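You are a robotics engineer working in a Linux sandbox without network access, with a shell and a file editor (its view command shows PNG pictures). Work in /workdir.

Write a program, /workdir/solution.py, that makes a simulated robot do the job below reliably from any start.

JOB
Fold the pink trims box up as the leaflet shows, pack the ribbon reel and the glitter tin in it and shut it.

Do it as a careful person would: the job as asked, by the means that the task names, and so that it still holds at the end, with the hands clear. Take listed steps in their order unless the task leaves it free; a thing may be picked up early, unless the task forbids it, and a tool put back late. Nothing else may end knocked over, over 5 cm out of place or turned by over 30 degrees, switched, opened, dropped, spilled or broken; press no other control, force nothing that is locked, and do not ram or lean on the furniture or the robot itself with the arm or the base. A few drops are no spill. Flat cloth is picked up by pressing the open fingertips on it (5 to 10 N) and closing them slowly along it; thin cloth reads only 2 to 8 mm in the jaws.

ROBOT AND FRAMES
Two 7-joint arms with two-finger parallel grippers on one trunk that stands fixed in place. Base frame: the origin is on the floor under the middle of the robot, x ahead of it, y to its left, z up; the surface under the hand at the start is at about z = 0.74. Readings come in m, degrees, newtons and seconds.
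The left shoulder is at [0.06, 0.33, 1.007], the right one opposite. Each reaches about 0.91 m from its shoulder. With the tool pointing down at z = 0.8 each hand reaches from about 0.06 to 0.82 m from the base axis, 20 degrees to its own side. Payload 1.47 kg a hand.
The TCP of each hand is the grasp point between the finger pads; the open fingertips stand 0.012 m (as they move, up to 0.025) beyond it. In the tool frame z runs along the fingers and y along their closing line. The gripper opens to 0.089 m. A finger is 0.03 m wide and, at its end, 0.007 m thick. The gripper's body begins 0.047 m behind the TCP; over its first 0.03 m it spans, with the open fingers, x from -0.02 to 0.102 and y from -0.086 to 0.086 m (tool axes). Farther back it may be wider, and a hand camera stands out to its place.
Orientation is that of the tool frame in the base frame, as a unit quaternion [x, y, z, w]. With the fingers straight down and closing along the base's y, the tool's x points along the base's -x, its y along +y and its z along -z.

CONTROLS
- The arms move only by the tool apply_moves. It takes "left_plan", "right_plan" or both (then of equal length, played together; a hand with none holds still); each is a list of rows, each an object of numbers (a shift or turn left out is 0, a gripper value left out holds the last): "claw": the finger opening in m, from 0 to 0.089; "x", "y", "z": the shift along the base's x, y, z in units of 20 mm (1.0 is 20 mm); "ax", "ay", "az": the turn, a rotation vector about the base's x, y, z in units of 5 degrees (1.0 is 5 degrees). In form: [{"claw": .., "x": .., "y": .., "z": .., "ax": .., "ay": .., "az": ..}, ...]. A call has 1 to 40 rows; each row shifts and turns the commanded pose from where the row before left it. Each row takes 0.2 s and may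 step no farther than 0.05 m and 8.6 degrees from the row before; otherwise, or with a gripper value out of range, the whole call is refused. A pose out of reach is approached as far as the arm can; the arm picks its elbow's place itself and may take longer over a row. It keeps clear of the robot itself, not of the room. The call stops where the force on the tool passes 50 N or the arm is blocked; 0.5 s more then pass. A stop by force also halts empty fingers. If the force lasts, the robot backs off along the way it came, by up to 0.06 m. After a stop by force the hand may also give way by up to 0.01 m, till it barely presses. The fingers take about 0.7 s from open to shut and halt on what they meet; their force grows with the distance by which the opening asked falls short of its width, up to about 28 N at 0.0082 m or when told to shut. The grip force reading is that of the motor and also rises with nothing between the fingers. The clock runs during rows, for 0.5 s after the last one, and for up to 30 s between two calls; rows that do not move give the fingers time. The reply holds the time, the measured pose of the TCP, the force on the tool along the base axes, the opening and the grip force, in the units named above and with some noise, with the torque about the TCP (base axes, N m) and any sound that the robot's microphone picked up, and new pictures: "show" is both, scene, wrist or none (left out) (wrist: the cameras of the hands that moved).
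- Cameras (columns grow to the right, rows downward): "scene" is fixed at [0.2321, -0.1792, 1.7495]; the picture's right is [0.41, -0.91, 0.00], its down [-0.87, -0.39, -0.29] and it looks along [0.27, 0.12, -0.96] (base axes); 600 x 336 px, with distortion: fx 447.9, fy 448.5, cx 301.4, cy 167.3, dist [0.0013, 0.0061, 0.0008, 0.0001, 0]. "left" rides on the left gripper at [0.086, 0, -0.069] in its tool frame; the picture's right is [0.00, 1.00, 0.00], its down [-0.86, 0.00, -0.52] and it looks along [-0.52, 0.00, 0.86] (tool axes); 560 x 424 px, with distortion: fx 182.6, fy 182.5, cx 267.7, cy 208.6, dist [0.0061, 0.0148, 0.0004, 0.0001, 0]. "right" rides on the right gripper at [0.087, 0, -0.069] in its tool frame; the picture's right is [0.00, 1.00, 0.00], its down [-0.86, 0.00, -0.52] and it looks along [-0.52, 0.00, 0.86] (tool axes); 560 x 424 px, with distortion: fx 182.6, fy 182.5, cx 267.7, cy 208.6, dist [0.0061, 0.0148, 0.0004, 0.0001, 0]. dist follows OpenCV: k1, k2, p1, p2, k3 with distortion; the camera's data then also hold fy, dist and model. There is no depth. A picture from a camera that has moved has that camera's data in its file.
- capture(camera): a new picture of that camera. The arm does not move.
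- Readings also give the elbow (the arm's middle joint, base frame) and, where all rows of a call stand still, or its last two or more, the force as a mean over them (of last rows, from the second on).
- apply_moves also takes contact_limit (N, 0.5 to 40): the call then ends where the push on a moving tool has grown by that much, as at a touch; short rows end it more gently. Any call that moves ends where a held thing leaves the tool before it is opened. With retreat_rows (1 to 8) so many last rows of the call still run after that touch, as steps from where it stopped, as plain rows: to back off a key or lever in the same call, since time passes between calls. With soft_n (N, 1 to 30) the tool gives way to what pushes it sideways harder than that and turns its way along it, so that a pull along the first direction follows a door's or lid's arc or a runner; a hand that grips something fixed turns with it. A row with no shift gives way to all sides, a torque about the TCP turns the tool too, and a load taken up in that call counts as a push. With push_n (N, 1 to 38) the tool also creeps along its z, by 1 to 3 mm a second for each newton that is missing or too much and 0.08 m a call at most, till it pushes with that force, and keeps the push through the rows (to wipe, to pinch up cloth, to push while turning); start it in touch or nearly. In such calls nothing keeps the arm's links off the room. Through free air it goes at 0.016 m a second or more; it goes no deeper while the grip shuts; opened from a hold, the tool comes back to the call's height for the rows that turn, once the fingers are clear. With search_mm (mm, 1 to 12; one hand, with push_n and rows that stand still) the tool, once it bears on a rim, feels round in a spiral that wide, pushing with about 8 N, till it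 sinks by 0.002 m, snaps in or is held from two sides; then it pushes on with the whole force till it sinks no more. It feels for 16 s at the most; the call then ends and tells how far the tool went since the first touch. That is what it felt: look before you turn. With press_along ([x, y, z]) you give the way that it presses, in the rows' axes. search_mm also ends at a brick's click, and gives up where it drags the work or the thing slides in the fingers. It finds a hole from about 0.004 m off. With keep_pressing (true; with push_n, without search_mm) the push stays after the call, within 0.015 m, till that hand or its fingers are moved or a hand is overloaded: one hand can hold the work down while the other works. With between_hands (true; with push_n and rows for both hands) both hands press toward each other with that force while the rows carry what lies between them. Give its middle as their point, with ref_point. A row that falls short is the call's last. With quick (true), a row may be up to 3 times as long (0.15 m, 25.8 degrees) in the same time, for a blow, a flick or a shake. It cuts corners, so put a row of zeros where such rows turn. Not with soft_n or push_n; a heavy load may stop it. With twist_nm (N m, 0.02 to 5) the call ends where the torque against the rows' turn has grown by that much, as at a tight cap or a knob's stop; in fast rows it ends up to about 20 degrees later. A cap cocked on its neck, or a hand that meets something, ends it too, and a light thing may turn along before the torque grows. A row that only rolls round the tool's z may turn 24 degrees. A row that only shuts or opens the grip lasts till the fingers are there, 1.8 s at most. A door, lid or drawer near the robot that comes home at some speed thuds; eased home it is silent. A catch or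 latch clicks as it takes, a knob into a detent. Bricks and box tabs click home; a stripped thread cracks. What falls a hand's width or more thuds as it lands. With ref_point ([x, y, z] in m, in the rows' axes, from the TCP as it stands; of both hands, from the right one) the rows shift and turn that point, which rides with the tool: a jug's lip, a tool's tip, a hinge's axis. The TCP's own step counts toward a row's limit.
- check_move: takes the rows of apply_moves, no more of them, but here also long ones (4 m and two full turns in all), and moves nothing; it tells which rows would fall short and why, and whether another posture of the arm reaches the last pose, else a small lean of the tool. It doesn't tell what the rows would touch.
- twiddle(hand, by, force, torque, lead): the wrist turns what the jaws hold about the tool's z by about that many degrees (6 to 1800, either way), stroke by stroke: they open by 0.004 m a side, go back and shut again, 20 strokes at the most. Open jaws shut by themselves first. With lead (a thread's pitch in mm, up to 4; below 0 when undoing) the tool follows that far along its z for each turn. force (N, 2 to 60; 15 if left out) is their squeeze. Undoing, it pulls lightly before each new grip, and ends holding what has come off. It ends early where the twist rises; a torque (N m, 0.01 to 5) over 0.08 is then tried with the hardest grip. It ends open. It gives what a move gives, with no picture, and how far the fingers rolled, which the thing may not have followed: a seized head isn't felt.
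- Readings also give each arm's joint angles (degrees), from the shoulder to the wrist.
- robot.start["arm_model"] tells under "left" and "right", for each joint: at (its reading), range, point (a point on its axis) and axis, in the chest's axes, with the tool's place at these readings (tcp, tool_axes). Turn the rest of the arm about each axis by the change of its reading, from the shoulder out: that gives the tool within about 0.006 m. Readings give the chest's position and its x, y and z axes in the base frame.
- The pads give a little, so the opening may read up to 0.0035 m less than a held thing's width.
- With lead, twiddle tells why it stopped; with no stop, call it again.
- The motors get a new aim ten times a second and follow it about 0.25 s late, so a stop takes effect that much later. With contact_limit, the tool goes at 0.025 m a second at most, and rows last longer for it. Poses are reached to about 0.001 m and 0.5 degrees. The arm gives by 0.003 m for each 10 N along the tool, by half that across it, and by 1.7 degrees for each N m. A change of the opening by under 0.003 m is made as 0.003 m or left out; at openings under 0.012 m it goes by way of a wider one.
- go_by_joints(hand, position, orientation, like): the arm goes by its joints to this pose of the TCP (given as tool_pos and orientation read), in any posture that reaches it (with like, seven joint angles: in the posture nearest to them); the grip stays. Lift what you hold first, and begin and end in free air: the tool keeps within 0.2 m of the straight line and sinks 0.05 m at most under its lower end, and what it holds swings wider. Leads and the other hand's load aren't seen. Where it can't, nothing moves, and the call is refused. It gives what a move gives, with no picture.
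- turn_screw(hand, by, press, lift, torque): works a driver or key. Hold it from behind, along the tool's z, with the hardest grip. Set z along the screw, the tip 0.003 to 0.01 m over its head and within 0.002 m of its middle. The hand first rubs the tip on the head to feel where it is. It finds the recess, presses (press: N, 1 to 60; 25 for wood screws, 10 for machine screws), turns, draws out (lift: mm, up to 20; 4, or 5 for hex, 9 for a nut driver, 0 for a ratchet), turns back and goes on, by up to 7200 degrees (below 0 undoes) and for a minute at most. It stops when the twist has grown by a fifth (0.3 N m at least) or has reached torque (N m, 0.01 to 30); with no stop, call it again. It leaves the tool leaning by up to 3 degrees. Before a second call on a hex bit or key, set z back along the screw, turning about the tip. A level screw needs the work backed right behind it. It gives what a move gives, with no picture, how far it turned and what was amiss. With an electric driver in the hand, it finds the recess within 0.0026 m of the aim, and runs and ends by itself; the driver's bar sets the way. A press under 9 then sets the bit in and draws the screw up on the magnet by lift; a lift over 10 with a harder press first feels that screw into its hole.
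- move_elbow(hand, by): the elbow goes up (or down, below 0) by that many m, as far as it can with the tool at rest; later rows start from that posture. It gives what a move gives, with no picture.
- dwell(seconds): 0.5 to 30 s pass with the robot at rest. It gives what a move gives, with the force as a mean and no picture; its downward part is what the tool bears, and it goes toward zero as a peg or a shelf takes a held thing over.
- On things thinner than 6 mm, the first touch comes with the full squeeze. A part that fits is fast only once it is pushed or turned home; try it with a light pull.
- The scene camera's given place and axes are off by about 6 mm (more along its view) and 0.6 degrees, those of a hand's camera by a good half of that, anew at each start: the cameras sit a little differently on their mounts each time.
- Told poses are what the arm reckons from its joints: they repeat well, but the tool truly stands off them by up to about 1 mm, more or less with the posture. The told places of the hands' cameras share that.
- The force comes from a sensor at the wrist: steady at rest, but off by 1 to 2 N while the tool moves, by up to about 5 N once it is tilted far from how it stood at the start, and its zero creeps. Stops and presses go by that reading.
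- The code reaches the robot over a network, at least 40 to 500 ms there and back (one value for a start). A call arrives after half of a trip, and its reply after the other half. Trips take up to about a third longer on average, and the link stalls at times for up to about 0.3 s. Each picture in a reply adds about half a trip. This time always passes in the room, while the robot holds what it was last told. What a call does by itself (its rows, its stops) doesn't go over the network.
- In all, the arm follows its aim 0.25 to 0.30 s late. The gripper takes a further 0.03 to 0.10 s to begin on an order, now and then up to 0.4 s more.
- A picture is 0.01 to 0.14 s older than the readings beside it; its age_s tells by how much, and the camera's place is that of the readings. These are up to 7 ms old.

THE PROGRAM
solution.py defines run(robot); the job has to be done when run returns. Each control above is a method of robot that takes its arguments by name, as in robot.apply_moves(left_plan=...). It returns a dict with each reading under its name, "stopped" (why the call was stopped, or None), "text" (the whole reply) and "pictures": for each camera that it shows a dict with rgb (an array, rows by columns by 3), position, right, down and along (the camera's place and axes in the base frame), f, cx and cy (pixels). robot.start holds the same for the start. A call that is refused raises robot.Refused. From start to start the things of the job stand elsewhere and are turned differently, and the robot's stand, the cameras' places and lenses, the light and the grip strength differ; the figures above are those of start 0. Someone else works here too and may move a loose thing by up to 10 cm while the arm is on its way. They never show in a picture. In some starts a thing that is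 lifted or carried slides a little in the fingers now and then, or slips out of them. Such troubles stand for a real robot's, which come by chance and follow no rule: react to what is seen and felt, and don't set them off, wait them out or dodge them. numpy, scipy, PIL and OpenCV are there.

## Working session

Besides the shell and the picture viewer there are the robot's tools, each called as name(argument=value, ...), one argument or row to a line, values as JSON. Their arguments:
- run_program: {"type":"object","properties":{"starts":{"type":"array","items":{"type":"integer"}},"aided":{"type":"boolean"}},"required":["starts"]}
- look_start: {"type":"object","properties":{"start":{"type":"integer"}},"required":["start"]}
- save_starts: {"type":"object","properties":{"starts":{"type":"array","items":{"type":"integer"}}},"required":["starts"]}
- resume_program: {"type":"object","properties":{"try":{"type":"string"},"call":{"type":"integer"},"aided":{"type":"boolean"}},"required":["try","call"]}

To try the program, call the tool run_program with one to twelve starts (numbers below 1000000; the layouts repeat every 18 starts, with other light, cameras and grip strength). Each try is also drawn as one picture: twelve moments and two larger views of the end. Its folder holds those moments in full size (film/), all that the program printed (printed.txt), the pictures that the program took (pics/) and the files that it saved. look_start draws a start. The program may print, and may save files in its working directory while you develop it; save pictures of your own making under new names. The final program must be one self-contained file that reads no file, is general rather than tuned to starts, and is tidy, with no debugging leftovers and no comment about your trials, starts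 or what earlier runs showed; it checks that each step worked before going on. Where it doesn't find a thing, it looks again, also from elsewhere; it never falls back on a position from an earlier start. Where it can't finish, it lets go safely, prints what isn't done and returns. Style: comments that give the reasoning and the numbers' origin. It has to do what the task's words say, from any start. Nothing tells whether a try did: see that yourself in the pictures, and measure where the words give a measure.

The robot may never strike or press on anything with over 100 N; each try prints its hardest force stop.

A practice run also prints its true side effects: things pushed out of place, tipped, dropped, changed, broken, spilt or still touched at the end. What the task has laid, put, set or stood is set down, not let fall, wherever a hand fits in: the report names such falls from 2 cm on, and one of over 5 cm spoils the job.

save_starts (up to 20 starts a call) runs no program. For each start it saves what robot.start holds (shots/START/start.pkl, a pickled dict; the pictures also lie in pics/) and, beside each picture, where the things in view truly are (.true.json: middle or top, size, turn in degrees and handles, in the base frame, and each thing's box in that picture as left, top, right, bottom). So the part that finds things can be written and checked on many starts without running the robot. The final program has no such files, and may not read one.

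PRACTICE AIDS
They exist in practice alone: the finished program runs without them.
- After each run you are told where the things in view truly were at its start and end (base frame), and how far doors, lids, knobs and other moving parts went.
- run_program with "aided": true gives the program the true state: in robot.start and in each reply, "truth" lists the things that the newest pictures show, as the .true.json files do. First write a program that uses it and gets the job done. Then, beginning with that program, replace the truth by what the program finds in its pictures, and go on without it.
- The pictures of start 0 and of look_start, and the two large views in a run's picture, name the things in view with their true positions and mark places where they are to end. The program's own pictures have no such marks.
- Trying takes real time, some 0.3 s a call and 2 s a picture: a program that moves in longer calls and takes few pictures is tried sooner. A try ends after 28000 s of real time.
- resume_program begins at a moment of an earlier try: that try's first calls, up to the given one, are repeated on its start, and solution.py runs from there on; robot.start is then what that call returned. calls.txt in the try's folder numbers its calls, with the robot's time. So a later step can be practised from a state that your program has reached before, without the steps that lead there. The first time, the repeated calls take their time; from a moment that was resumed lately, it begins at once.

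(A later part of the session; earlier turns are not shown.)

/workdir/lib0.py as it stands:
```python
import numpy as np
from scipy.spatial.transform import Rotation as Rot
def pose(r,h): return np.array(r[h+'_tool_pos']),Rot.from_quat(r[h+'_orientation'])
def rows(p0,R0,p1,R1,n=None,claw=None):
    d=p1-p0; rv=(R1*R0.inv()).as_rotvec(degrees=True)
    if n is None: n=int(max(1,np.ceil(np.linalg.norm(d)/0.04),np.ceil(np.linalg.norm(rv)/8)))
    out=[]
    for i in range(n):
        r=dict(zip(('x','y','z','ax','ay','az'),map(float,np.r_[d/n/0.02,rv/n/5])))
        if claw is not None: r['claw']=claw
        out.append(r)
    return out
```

run_program(
  starts=[0],
  aided=true,
)

```text
start 0: the program ran to its end; ended at 24 s after 11 calls; force stops 0; side effects: none; picture: runs/002_start0/film.png
truly, at the start (base frame, m): pink trims box middle [0.537, -0.191, 0.741], turned 168.0 degrees; ribbon reel middle [0.443, 0.145, 0.755], turned -130.0 degrees; pink trims box inside top [0.536, -0.193, 0.743], turned 168.0 degrees; glitter tin middle [0.512, 0.087, 0.754], turned -130.0 degrees; pink trims box left lid wing middle [0.6, -0.404, 0.741], turned to 0.0 degrees (shut 90.0, open 0.0); pink trims box lid middle [0.496, -0.378, 0.741], turned to 0.0 degrees (shut 90.0, open 0.0); pink trims box back wall middle [0.516, -0.287, 0.741], turned to -0.0 degrees (shut 90.0, open 0.0); pink trims box left back ear middle [0.631, -0.312, 0.741], turned to 0.0 degrees (shut 90.0, open 0.0); pink trims box lid flap middle [0.477, -0.465, 0.741], turned to 0.0 degrees (shut 90.0, open 0.0); pink trims box right lid wing middle [0.391, -0.359, 0.741], turned to 0.0 degrees (shut 90.0, open 0.0); pink trims box left side middle [0.652, -0.217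, 0.741], turned to -0.0 degrees (shut 90.0, open 0.0); ribbon board middle [0.477, 0.116, 0.743], turned -130.0 degrees; pink trims box right back ear middle [0.4, -0.262, 0.741], turned to 0.0 degrees (shut 90.0, open 0.0); pink trims box right side middle [0.421, -0.166, 0.741], turned to -0.0 degrees (shut 90.0, open 0.0); trims box leaflet middle [0.807, -0.179, 0.873], turned -92.0 degrees; pink trims box right front ear middle [0.442, -0.071, 0.741], turned to -0.0 degrees (shut 90.0, open 0.0)
truly, at the end (base frame, m): pink trims box middle [0.537, -0.191, 0.741], turned 168.0 degrees; ribbon reel middle [0.443, 0.145, 0.755], turned -130.0 degrees; pink trims box inside top [0.536, -0.193, 0.743], turned 168.0 degrees; glitter tin middle [0.512, 0.087, 0.754], turned -130.0 degrees; pink trims box lid middle [0.496, -0.378, 0.741], turned to 0.0 degrees (shut 90.0, open 0.0); pink trims box lid flap middle [0.477, -0.465, 0.741], turned to 0.0 degrees (shut 90.0, open 0.0); pink trims box right lid wing middle [0.391, -0.359, 0.741], turned to 0.0 degrees (shut 90.0, open 0.0); pink trims box back wall middle [0.516, -0.287, 0.741], turned to -0.0 degrees (shut 90.0, open 0.0); pink trims box right back ear middle [0.4, -0.262, 0.741], turned to 0.0 degrees (shut 90.0, open 0.0); pink trims box left lid wing middle [0.6, -0.404, 0.741], turned to 0.0 degrees (shut 90.0, open 0.0); pink trims box left back ear middle [0.631, -0.312, 0.741], turned to 0.0 degrees (shut 90.0, open 0.0); pink trims box right side middle [0.421, -0.166, 0.741], turned to -0.0 degrees (shut 90.0, open 0.0); pink trims box left side middle [0.652, -0.217, 0.741], turned to -0.0 degrees (shut 90.0, open 0.0); ribbon board middle [0.477, 0.116, 0.743], turned -130.0 degrees; pink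 trims box front wall middle [0.557, -0.095, 0.741], turned to -0.0 degrees (shut 90.0, open 0.0); pink trims box right front ear middle [0.442, -0.071, 0.741], turned to -0.0 degrees (shut 90.0, open 0.0)
truly, parts that move: pink trims box left lid wing turns from 90 (shut) to 0 (open) degrees: 0 at the start, 0 to 0 on the way, 0 at the end; pink trims box lid turns from 90 (shut) to 0 (open) degrees: 0 at the start, 0 to 0 on the way, 0 at the end; pink trims box back wall turns from 90 (shut) to 0 (open) degrees: -0 at the start, -0 to -0 on the way, -0 at the end; pink trims box left back ear turns from 90 (shut) to 0 (open) degrees: 0 at the start, 0 to 0 on the way, 0 at the end; pink trims box lid flap turns from 90 (shut) to 0 (open) degrees: 0 at the start, 0 to 0 on the way, 0 at the end; pink trims box right lid wing turns from 90 (shut) to 0 (open) degrees: 0 at the start, 0 to 0 on the way, 0 at the end; pink trims box left side turns from 90 (shut) to 0 (open) degrees: -0 at the start, -0 to -0 on the way, -0 at the end; pink trims box right back ear turns from 90 (shut) to 0 (open) degrees: 0 at the start, 0 to 0 on the way, 0 at the end
tion: [-0.0001, 0.0001, 1.0071]
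chest axes: [[1.0, 0.0, 0.0], [0.0, 1.0, -0.0001], [0.0, 0.0001, 1.0]]
time: 19.4
left_tool_pos: [0.4468, 0.1227, 1.0477]
left_orientation: [0.0, 1.0, 0.0, 0.0]
left_wrist_force: [0.2, 0.1, -0.4]
left_wrist_torque: [-0.02, 0.02, 0.0]
left_width: 0.0889
left_finger_force: 0.0
left_joint angles: [40.8, -8.0, -11.8, 112.2, -1.7, 75.7, -150.4]
left_elbow: [0.0741, 0.332, 1.3038]
right_tool_pos: [0.4998, -0.1204, 0.8488]
right_orientation: [0.001, 0.985, -0.002, -0.174]
right_wrist_force: [0.0, 0.2, 0.3]
right_wrist_torque: [-0.01, 0.0, 0.01]
right_width: 0.0889
right_finger_force: 0.1
right_joint angles: [148.2, -52.1, -108.7, 99.4, -36.7, 82.1, -129.8]
right_elbow: [0.291, -0.415, 1.174]
right joints allow a turn about the tool's z of: [320.0, -60.0]
chest position: [-0.0001, 0.0001, 1.0071]
chest axes: [[1.0, 0.0001, 0.0001], [-0.0001, 1.0, 0.0], [-0.0001, 0.0, 1.0]]
time: 22.0
left_tool_pos: [0.4468, 0.1226, 1.0477]
left_orientation: [0.0, 1.0, 0.0, 0.0]
left_wrist_force: [-0.1, -0.2, -0.3]
left_wrist_torque: [0.03, -0.02, 0.0]
left_width: 0.0889
left_finger_force: 0.0
left_joint angles: [40.8, -8.0, -11.7, 112.2, -1.7, 75.7, -150.4]
left_elbow: [0.075, 0.332, 1.304]
right_tool_pos: [0.4702, -0.2588, 0.8501]
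right_orientation: [0.001, 0.985, -0.002, -0.174]
right_wrist_force: [0.4, 0.1, -0.3]
right_wrist_torque: [-0.01, 0.07, 0.0]
right_width: 0.0889
right_finger_force: 0.1
right_joint angles: [121.6, -45.1, -101.7, 115.5, -36.7, 79.7, -141.3]
right_elbow: [0.217, -0.4861, 1.206]
right joints allow a turn about the tool's z of: [340.0, -50.0]
chest position: [-0.0001, -0.0, 1.0071]
chest axes: [[1.0, 0.0, 0.0], [0.0, 1.0, 0.0], [0.0, 0.0, 1.0]]
time: 23.7
left_tool_pos: [0.4469, 0.1226, 1.0477]
left_orientation: [0.0, 1.0, 0.0, 0.0]
left_wrist_force: [0.4, -0.1, -0.3]
left_wrist_torque: [0.01, 0.05, 0.0]
left_width: 0.0889
left_finger_force: 0.0
left_joint angles: [40.8, -8.0, -11.7, 112.2, -1.6, 75.7, -150.4]
left_elbow: [0.075, 0.332, 1.304]
right_tool_pos: [0.4498, -0.3997, 0.8505]
right_orientation: [-0.001, 0.985, 0.005, -0.174]
right_wrist_force: [0.2, 0.5, 0.0]
right_wrist_torque: [-0.05, 0.03, 0.02]
right_width: 0.0889
right_finger_force: 0.1
right_joint angles: [100.3, -43.9, -98.4, 119.5, -40.5, 81.7, -156.5]
right_elbow: [0.148, -0.5258, 1.2128]
right joints allow a turn about the tool's z of: [360.0, -30.0]
chest position: [-0.0, -0.0, 1.0071]
chest axes: [[1.0, 0.0, -0.0001], [0.0, 1.0, 0.0], [0.0001, 0.0, 1.0]]
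```

```bash
cd /workdir; ls runs/002_start0 runs/002_start0/pics; cat runs/002_start0/calls.txt | cut -c1-200; cat > mont.py <<'EOF'
import sys
from PIL import Image, ImageDraw
def mont(files,out,cols=3,scale=1,flip=False):
    ims=[Image.open(f).convert('RGB') for f in files]
    if flip: ims=[i.rotate(180) for i in ims]
    ims=[i.resize((int(i.width*scale),int(i.height*scale)),Image.LANCZOS) for i in ims]
    w=max(i.width for i in ims);h=max(i.height for i in ims)
    W=Image.new('RGB',(w*min(cols,len(ims)),h*((len(ims)+cols-1)//cols)))
    for k,i in enumerate(ims):
        d=ImageDraw.Draw(i); d.text((3,3),files[k].split('/')[-1],fill=(255,255,0))
        W.paste(i,((k%cols)*w,(k//cols)*h))
    W.save(out)
if __name__=='__main__':
    out,cols,scale,flip=sys.argv[1],int(sys.argv[2]),float(sys.argv[3]),int(sys.argv[4])
    mont(sys.argv[5:],out,cols,scale,flip)
EOF
python3 mont.py tmp/m.png 3 1 1 runs/002_start0/pics/00[1-9]_right.png
python3 -c "
import json,pickle,numpy as np
from collections import defaultdict
R=defaultdict(lambda:defaultdict(list))
for s in range(18):
    T={}
    for c in ('scene','left','right'):
        d=json.load(open(f'shots/{s}/pics/000_{c}.true.json'))
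        for t in d['things']: T[t['name']]=t
    b=T['pink trims box']; c=np.array(b['centre'])
    if 'pink trims box lid flap' not in T: continue
    d=np.array(T['pink trims box lid flap']['centre'])-c
    a=np.arctan2(d[1],d[0])-np.pi/2
    M=np.array([[np.cos(a),np.sin(a),0],[-np.sin(a),np.cos(a),0],[0,0,1]])
    for n,t in T.items():
        if n.startswith('pink'):
            for k in ('centre','pivot','top'):
                if k in t: R[n][k].append(M@(np.array(t[k])-c)*1000)
            if 'handles' in t: R[n]['h'].append(M@(np.array(t['handles'][0])-c)*1000)
            if 'axis' in t: R[n]['axis'].append(M@(np.array(t['axis'])))
            if 'shut_open' in t: R[n]['so'].append(t['shut_open'])
for n in R: print(n,{k:np.round(np.mean(v,0),1).tolist() for k,v in R[n].items()},len(R[n]['centre']))
"
```

```text
runs/002_start0:
calls.txt
film
film.png
pics
printed.txt
solution.py

runs/002_start0/pics:
000_left.json
000_left.png
000_right.json
000_right.png
000_scene.json
000_scene.png
001_right.json
001_right.png
002_right.json
002_right.png
003_right.json
003_right.png
005_right.json
005_right.png
006_right.json
006_right.png
007_right.json
007_right.png
009_right.json
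009_right.png
010_right.json
010_right.png
011_right.json
011_right.png
013_right.json
013_right.png
014_right.json
014_right.png
014_scene.json
014_scene.png
1 1.9 s apply_moves
2 4.2 s apply_moves
3 6.7 s apply_moves
4 8.4 s apply_moves
5 10.8 s apply_moves
6 13.1 s apply_moves
7 14.9 s apply_moves
8 17.3 s apply_moves
9 19.4 s apply_moves
10 22.0 s apply_moves
11 23.7 s apply_moves
pink trims box {'centre': [0.0, 0.0, 0.0]} 5
pink trims box inside {'top': [0.4, 2.0, 2.0]} 0
pink trims box left lid wing {'centre': [-107.0, 194.5, 0.0], 'pivot': [-87.5, 191.5, 0.0], 'h': [-123.7, 207.2, 0.0], 'axis': [-0.0, 1.0, 0.0], 'so': [90.0, 0.0]} 4
pink trims box lid {'centre': [-0.3, 191.2, 0.0], 'pivot': [-0.1, 124.9, 0.0], 'axis': [1.0, 0.0, 0.0], 'so': [90.0, 0.0]} 5
pink trims box back wall {'centre': [-0.0, 98.0, 0.0], 'pivot': [0.1, 71.9, 0.0], 'axis': [1.0, 0.0, 0.0], 'so': [90.0, 0.0]} 5
pink trims box left back ear {'centre': [-118.1, 97.4, 0.0], 'pivot': [-118.9, 68.2, 0.0], 'h': [-107.7, 120.2, 0.0], 'axis': [1.0, 0.0, 0.0], 'so': [90.0, 0.0]} 5
pink trims box lid flap {'centre': [0.0, 280.0, 0.0], 'pivot': [0.0, 257.8, 0.0], 'h': [-0.4, 294.6, 0.0], 'axis': [1.0, 0.0, 0.0], 'so': [90.0, 0.0]} 5
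pink trims box right lid wing {'centre': [107.0, 194.8, 0.0], 'pivot': [86.7, 191.6, 0.0], 'h': [124.1, 207.3, 0.0], 'axis': [0.0, -1.0, 0.0], 'so': [90.0, 0.0]} 5
pink trims box left side {'centre': [-118.0, 0.3, 0.0], 'pivot': [-91.6, -0.0, 0.0], 'axis': [-0.0, 1.0, 0.0], 'so': [90.0, 0.0]} 4
pink trims box right back ear {'centre': [117.8, 97.9, 0.0], 'pivot': [119.0, 68.5, 0.0], 'h': [113.7, 120.5, 0.0], 'axis': [1.0, 0.0, 0.0], 'so': [90.0, 0.0]} 5
pink trims box right side {'centre': [118.3, 0.1, 0.0], 'pivot': [91.9, 0.3, 0.0], 'axis': [0.0, -1.0, 0.0], 'so': [90.0, 0.0]} 5
pink trims box right front ear {'centre': [118.1, -97.3, 0.0], 'pivot': [119.0, -68.0, 0.0], 'h': [113.7, -119.9, 0.0], 'axis': [-1.0, -0.0, 0.0], 'so': [90.0, 0.0]} 5
pink trims box front wall {'centre': [-0.0, -98.3, 0.0], 'pivot': [0.1, -71.3, 0.0], 'axis': [-1.0, -0.0, 0.0], 'so': [90.0, 0.0]} 4
pink trims box inner wall {'centre': [0.5, -157.1, 0.0], 'pivot': [0.3, -131.1, 0.0], 'h': [-0.0, -175.1, 0.0], 'axis': [-1.0, -0.0, 0.0], 'so': [90.0, 0.0]} 1
pink trims box wall top {'centre': [0.3, -128.1, 0.0], 'pivot': [0.5, -124.1, 0.0], 'axis': [-1.0, -0.0, 0.0], 'so': [90.0, 0.0]} 1
```

View /workdir/tmp/m.png

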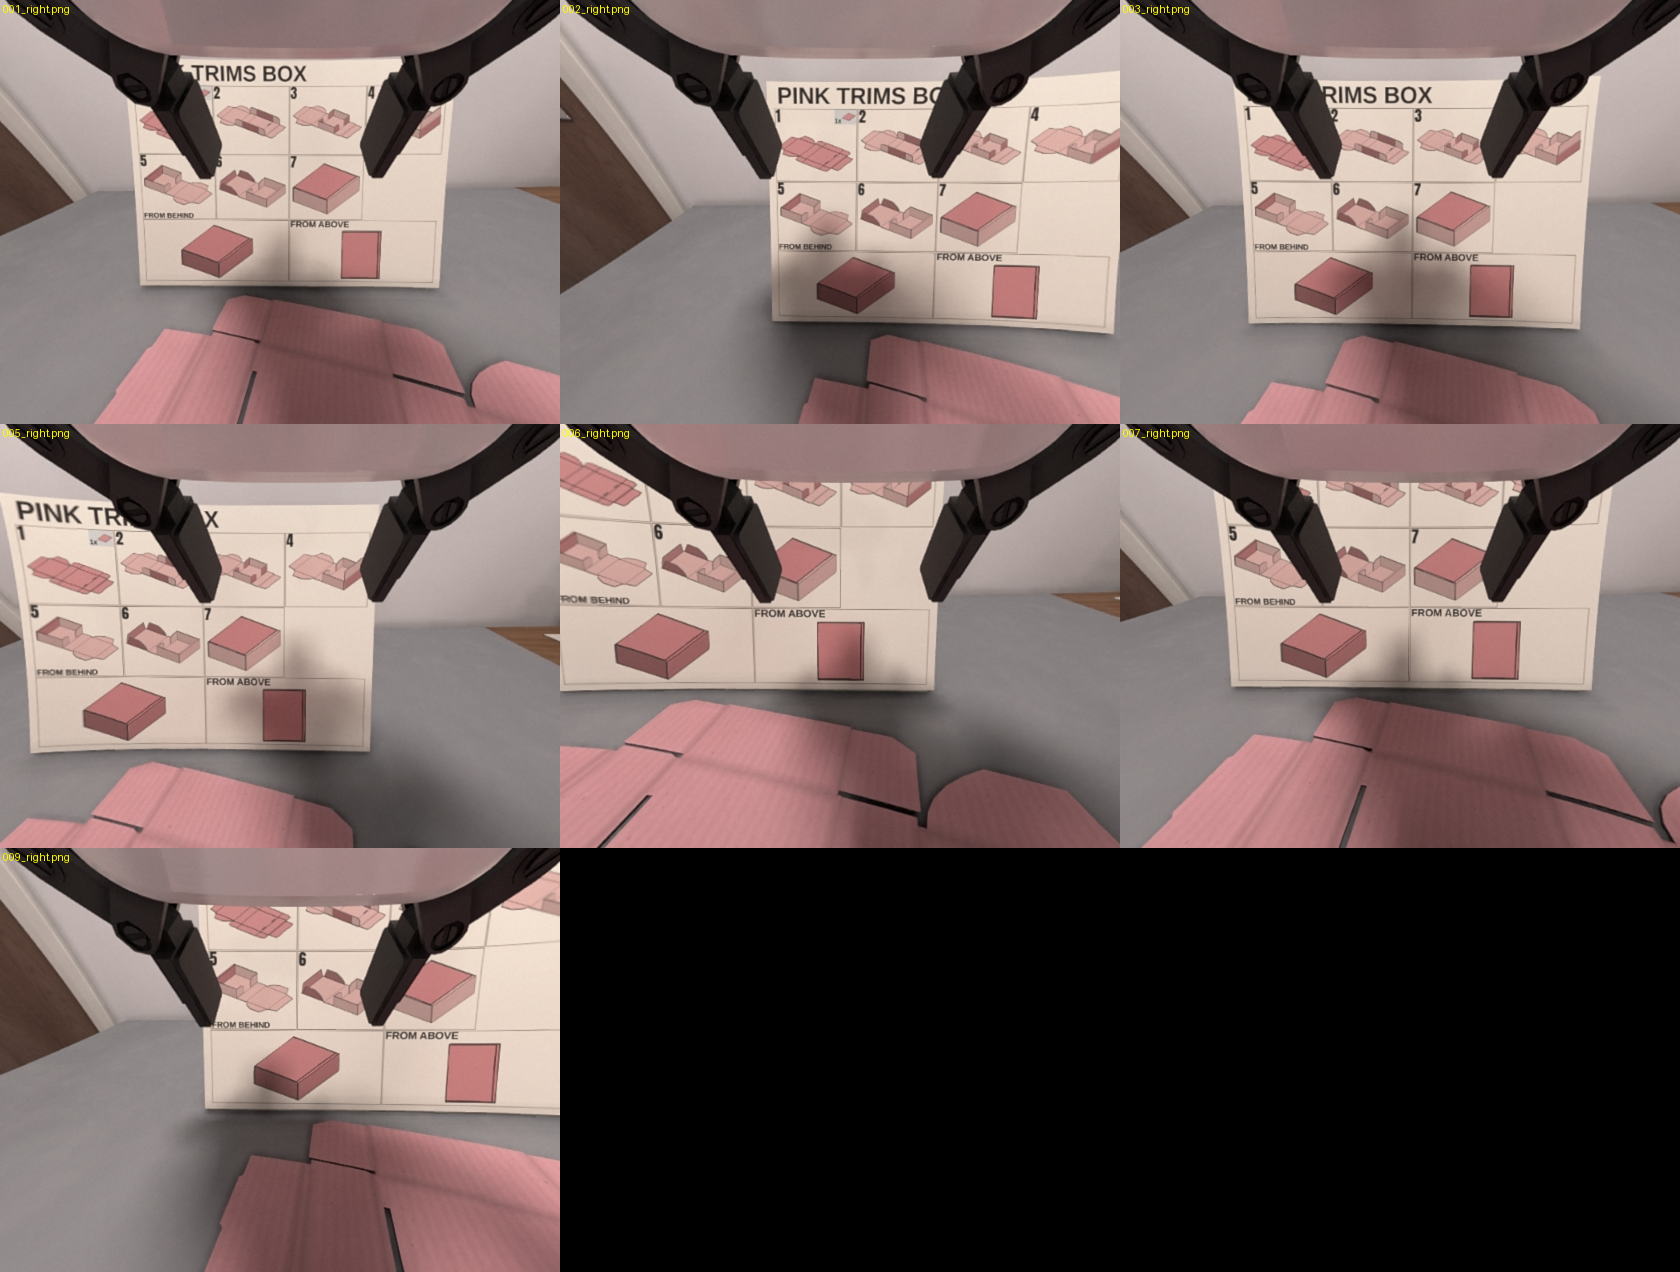

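```bash
cd /workdir; python3 -c "
from PIL import Image
def crop(f,box,s):
    i=Image.open('runs/002_start0/pics/'+f).rotate(180).crop(box); return i.resize((i.width*s,i.height*s),Image.BICUBIC)
W=Image.new('RGB',(1800,1500))
W.paste(crop('002_right.png',(210,100,560,260),5),(0,0))
W.paste(crop('005_right.png',(10,100,370,250),5),(0,780))
W.save('tmp/m.png')
"
```

```text
(no output)
```

View /workdir/tmp/m.png

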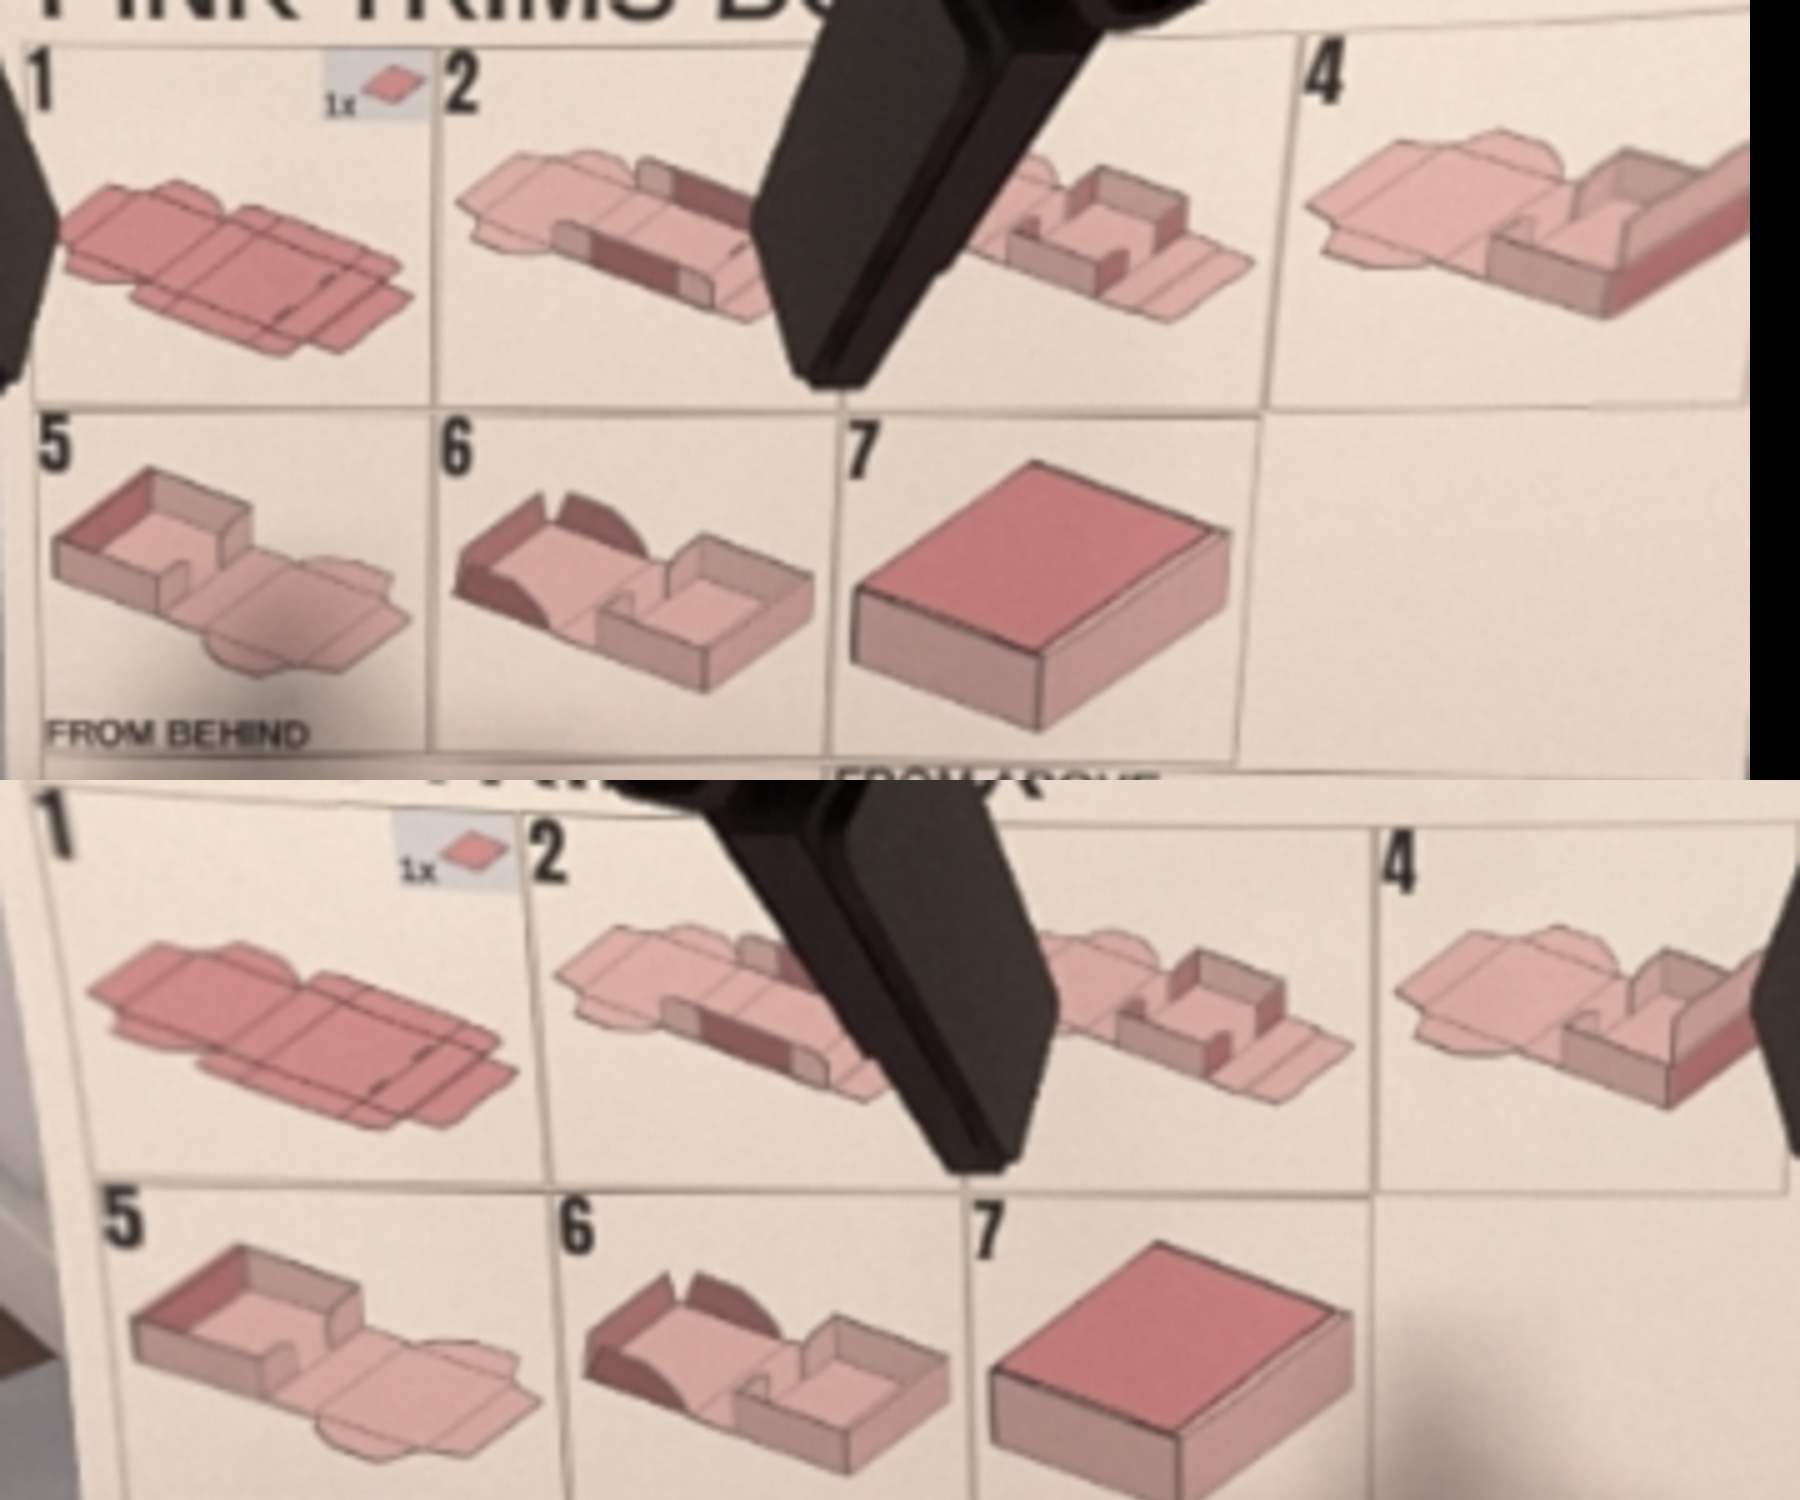

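```bash
cd /workdir; cat > vis.py <<'EOF'
import numpy as np, json, cv2
from PIL import Image
def load(f):
    d=json.load(open(f.replace('.png','.json'))); d['rgb']=np.array(Image.open(f).convert('RGB')); return d
def project(c,P):
    P=np.asarray(P,float)-np.array(c['position'])
    z=P@np.array(c['along']); x=P@np.array(c['right'])/z; y=P@np.array(c['down'])/z
    k1,k2,p1,p2,k3=c['dist']; r2=x*x+y*y; g=1+k1*r2+k2*r2**2+k3*r2**3
    xd=x*g+2*p1*x*y+p2*(r2+2*x*x); yd=y*g+p1*(r2+2*y*y)+2*p2*x*y
    uv=np.stack([c['f']*xd+c['cx'],c['fy']*yd+c['cy']],-1)
    uv[z<=0.005]=-1e4
    return uv
def ortho(c,centre,yaw,xr,yr,res,z=0.743):
    xs=np.arange(xr[0],xr[1],res); ys=np.arange(yr[1],yr[0],-res)
    X,Y=np.meshgrid(xs,ys); a=np.radians(yaw)
    P=np.stack([centre[0]+np.cos(a)*X-np.sin(a)*Y,centre[1]+np.sin(a)*X+np.cos(a)*Y,np.full_like(X,z)],-1)
    uv=project(c,P).astype(np.float32)
    return cv2.remap(c['rgb'],uv[...,0],uv[...,1],cv2.INTER_CUBIC)
def grid(im,xr,yr,res,step=0.02):
    im=im.copy()
    for x in np.arange(np.ceil(xr[0]/step)*step,xr[1],step):
        u=int(round((x-xr[0])/res)); im[::4,min(u,im.shape[1]-1)]=(0,0,255); cv2.putText(im,'%d'%round(x*1000),(u,12),0,0.4,(255,255,0))
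    for y in np.arange(np.ceil(yr[0]/step)*step,yr[1],step):
        v=int(round((yr[1]-y)/res)); im[min(v,im.shape[0]-1),::4]=(0,0,255); cv2.putText(im,'%d'%round(y*1000),(0,v),0,0.4,(255,255,0))
    return im
EOF
python3 -c "
from vis import *
xr=(-0.16,0.16);yr=(-0.2,0.32);res=0.0004
ims=[grid(ortho(load(f),(0.537,-0.191),167.6,xr,yr,res),xr,yr,res) for f in ['shots/0/pics/000_right.png','runs/002_start0/pics/010_right.png']]
Image.fromarray(np.hstack(ims)).save('tmp/m.png')
"; python3 mont.py tmp/m2.png 2 1.5 1 runs/002_start0/pics/01[0134]_right.png
```

```text
(no output)
```

View /workdir/tmp/m.png

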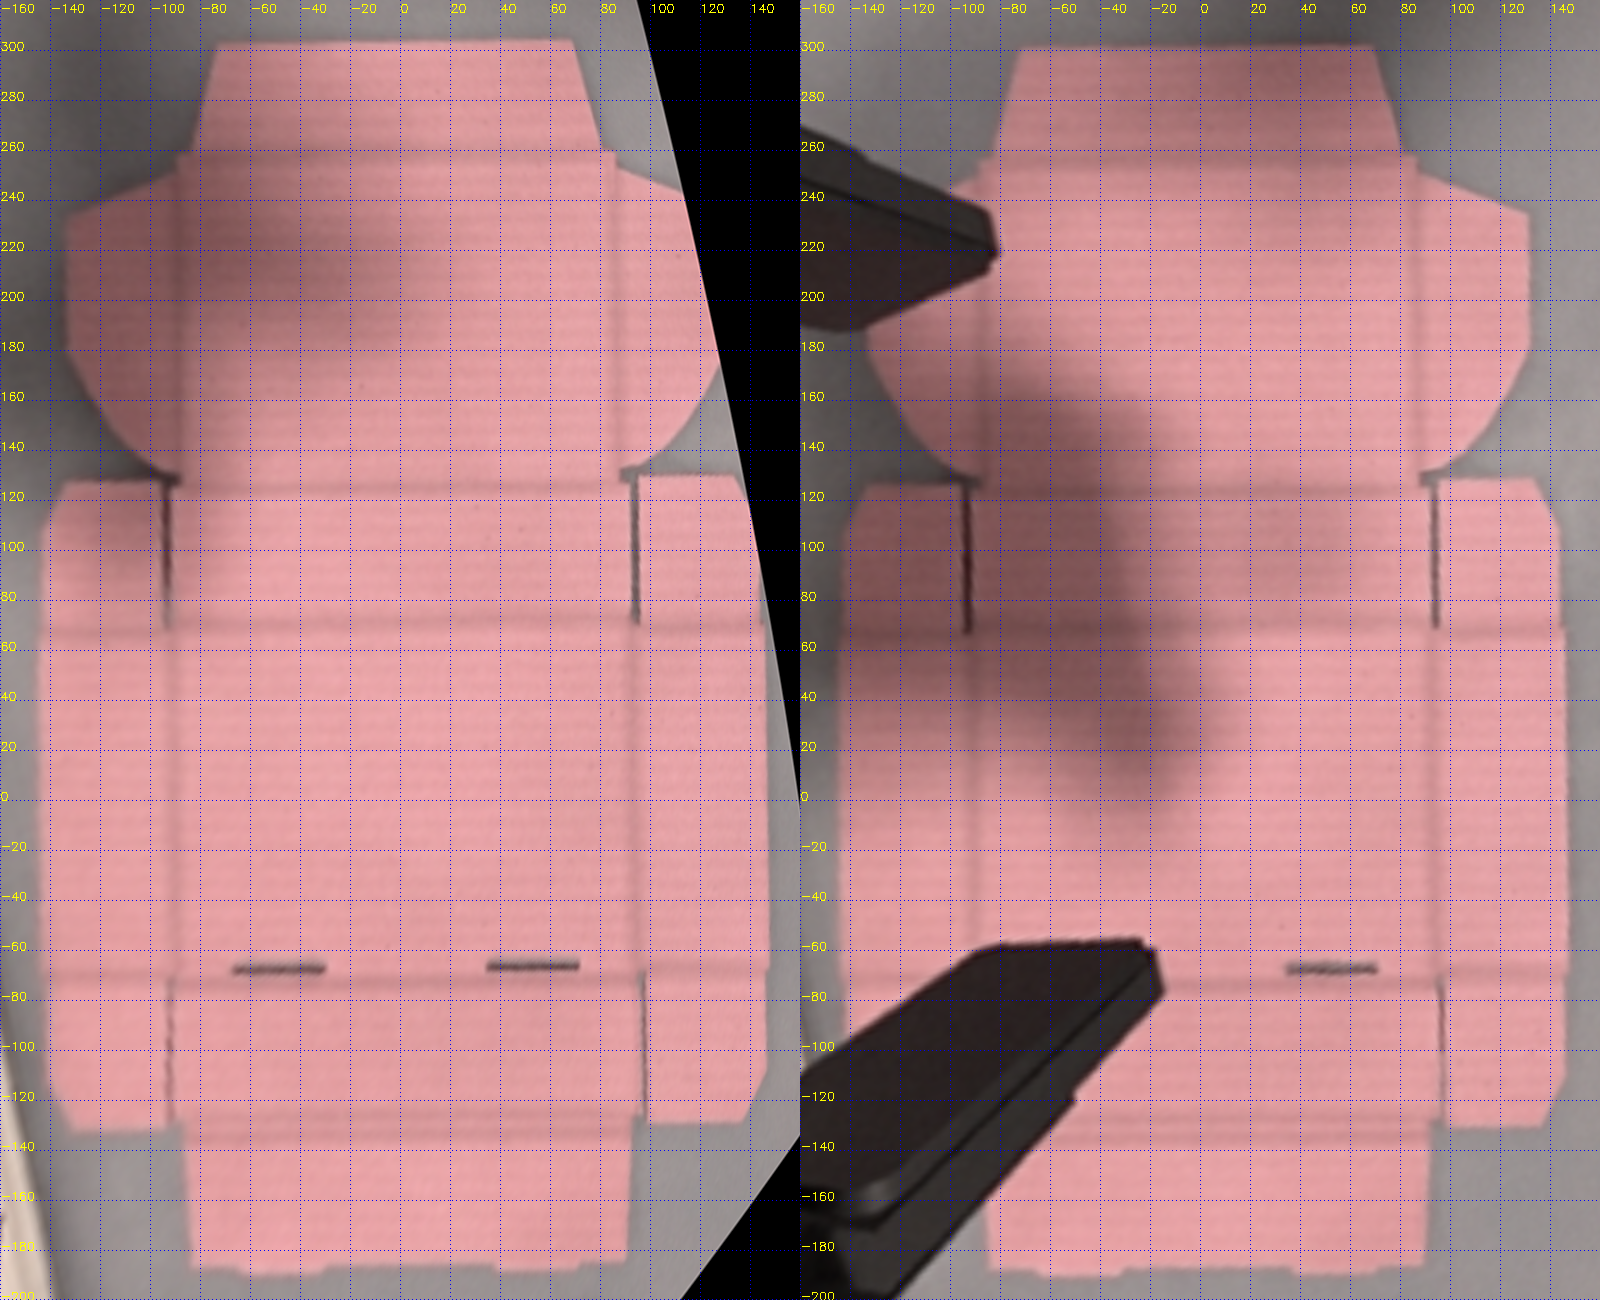

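View /workdir/runs/002_start0/film.png

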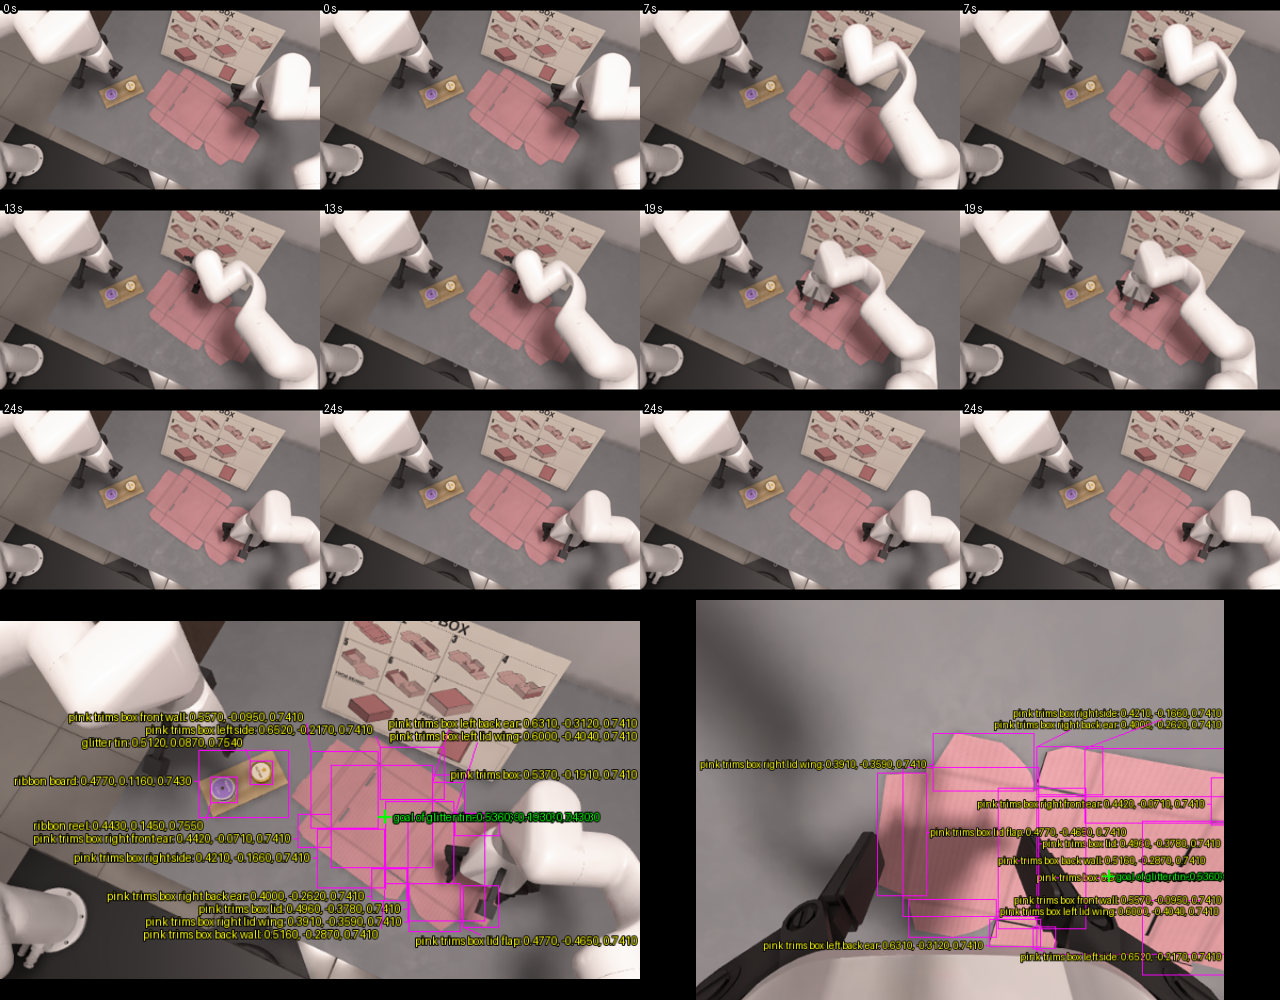

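```bash
cd /workdir; rm lib0.py; cat > xl.py <<'EOF'
"""experiment library"""
import numpy as np, time
from scipy.spatial.transform import Rotation as Rot, Slerp
np.set_printoptions(precision=1,suppress=True,linewidth=200)
def unit(v): v=np.array(v,float); return v/np.linalg.norm(v)
def tip(w): return 0.0591+0.055*np.sqrt(1-((w-0.018)/0.11)**2)+0.061-0.15
def frame(z,x):
    z=unit(z); x=np.array(x,float); x=unit(x-z*(x@z)); return Rot.from_matrix(np.c_[x,np.cross(z,x),z])
def rot(axis,deg): return Rot.from_rotvec(unit(axis)*np.radians(deg))
H=('left','right')
class X:
    def __init__(s,robot):
        s.robot=robot; s.r=robot.start; s.truth={}; s.n=0
        s.cmd={}; s.w={h:s.r[h+'_width'] for h in H}
        for h in H: s.sync(h)
        s.note(s.r); s.O=np.zeros(3); s.B=Rot.identity()
    def sync(s,h): s.cmd[h]=s.meas(h)
    def meas(s,h): return np.array(s.r[h+'_tool_pos']),Rot.from_quat(s.r[h+'_orientation'])
    def note(s,r):
        t=r.get('truth')
        s.new={}
        if t:
            if isinstance(t,dict):
                L=t.get('things') or sum([v['things'] if isinstance(v,dict) else v for v in t.values()],[])
            else: L=t
            for q in L: s.truth[q['name'].replace('pink trims box','').strip()]=q; s.new[q['name'].replace('pink trims box','').strip()]=q
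    def setbox(s,x,y,yaw,z=0.74): s.O=np.array([x,y,z]); s.B=rot([0,0,1],yaw)
    def boxtruth(s):
        b=s.truth['']; s.setbox(*b['centre'][:2],b['yaw'])
    def P(s,p): return s.O+s.B.apply(np.array(p,float)/1000)
    def p(s,P): return s.B.inv().apply(P-s.O)*1000
    def tcp(s,p,R,w=0.0,off=(0,0,0)):
        """tool pose from box-frame place of a point (fingertip middle + off mm in tool axes)"""
        Rw=s.B*R
        return s.P(p)-Rw.apply(np.array(off)/1000+[0,0,tip(w)]),Rw,w
    def rows(s,h,wps,step=0.035,ang=8):
        p,R=s.cmd[h]; w=s.w[h]; out=[]
        for wp in wps:
            p1,R1,w1=wp[:3]; n=wp[3] if len(wp)>3 else 0
            d=p1-p; rv=(R1*R.inv()).as_rotvec(degrees=True)
            n=int(max(1,n,np.ceil(np.linalg.norm(d)/step),np.ceil(np.linalg.norm(rv)/ang)))
            for i in range(n):
                r=dict(zip(('x','y','z','ax','ay','az'),map(float,np.r_[d/n/0.02,rv/n/5])))
                if abs(w1-w)>1e-4: r['claw']=float(np.clip(w1,0,0.089))
                out.append(r)
            p,R,w=p1,R1,w1
        return out,(p,R,w)
    def go(s,left=None,right=None,step=0.035,ang=8,tag='',quiet=False,**kw):
        plans={};ends={}
        for h,w in (('left',left),('right',right)):
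            if w is not None:
                if isinstance(w,tuple): w=[w]
                plans[h],ends[h]=s.rows(h,w,step,ang)
        n=max(map(len,plans.values()))
        for h in plans: plans[h]+= [{'x':0.0}]*(n-len(plans[h]))
        show=kw.pop('show',None)
        for i in range(0,n,40):
            k=dict(kw)
            if show and i+40>=n: k['show']=show
            s.r=s.robot.apply_moves(**{h+'_plan':plans[h][i:i+40] for h in plans},**k); s.n+=1
            if s.r['stopped']: break
        s.note(s.r)
        for h in plans:
            s.cmd[h]=ends[h][:2]; s.w[h]=ends[h][2]
        if not quiet: s.say(tag,plans)
        if s.r['stopped'] or 'push_n' in kw or 'soft_n' in kw:
            for h in plans: s.sync(h)
        return s.r
    def say(s,tag='',hs=H):
        o='#%d %s'%(s.n,tag)
        for h in hs:
            p,R=s.meas(h); t=s.p(p+R.apply([0,0,tip(s.r[h+'_width'])]))
            e=s.B.inv().apply(p-s.cmd[h][0])*1000; ea=np.degrees((R*s.cmd[h][1].inv()).magnitude())
            o+=' | %s tip%s e%s %.1f F%s w%.1f'%(h[0],t,e,ea,s.B.inv().apply(s.r[h+'_wrist_force']),s.r[h+'_width']*1000)
        if s.r['stopped']: o+=' STOP '+str(s.r['stopped'])
        ex=[l for l in s.r['text'].split('\n') if not l.startswith(('time','left_','right_','chest','left joints allow','right joints allow'))]
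        if ex: o+=' :: '+' '.join(ex)[:260]
        print(o)
        if s.new: s.angles()
    def angles(s):
        ab=lambda n:''.join(w[0] for w in n.split()).upper() if ' ' in n else n
        b=s.new.get('')
        print('     ',' '.join('%s=%.0f'%(ab(n),q['now']) for n,q in sorted(s.new.items()) if 'now' in q), (b['centre'],b['yaw'],b['tilt']) if b else '')
    def cap(s,c='scene'):
        s.r=s.robot.capture(camera=c); s.n+=1; s.note(s.r); s.angles()
EOF
cat > solution.py <<'EOF'
import sys,os; sys.path.insert(0,'/workdir')
from xl import *
def run(robot):
    x=X(robot); x.setbox(0.537,-0.191,167.6)
    print(os.getcwd(), type(robot.start['truth']))
    # left presses on base, leaning to the front (-v)
    RL=rot([1,0,0],30)*frame([0,0,-1],[0,-1,0])
    RR=rot([0,1,0],0)*frame([0,0,-1],[0,1,0])
    x.go(left=x.tcp([-30,-40,60],RL),right=x.tcp([155,30,120],RR),show='both')
    x.go(left=x.tcp([-30,-40,10],RL))
    x.go(left=x.tcp([-30,-40,-5],RL),contact_limit=2,step=0.001)
    x.go(left=x.cmd['left']+(0,3))
    x.go(left=(x.cmd['left'][0]-[0,0,0.002],x.cmd['left'][1],0))
    x.go(left=x.cmd['left']+(0,3))
    x.go(left=x.cmd['left']+(0,3))
    x.go(right=x.tcp([157,30,8],RR),show='both')
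    x.go(right=x.tcp([157,30,-5],RR),contact_limit=2,step=0.001)
    x.go(right=x.cmd['right']+(0,3))
    x.say()
    x.go(right=x.tcp([157,30,0.7],RR))
    for u in range(155,146,-1):
        x.go(right=x.tcp([u,30,0.7],RR)+(2,))
    x.say()
    x.cap()
EOF
```

```text
(no output)
```

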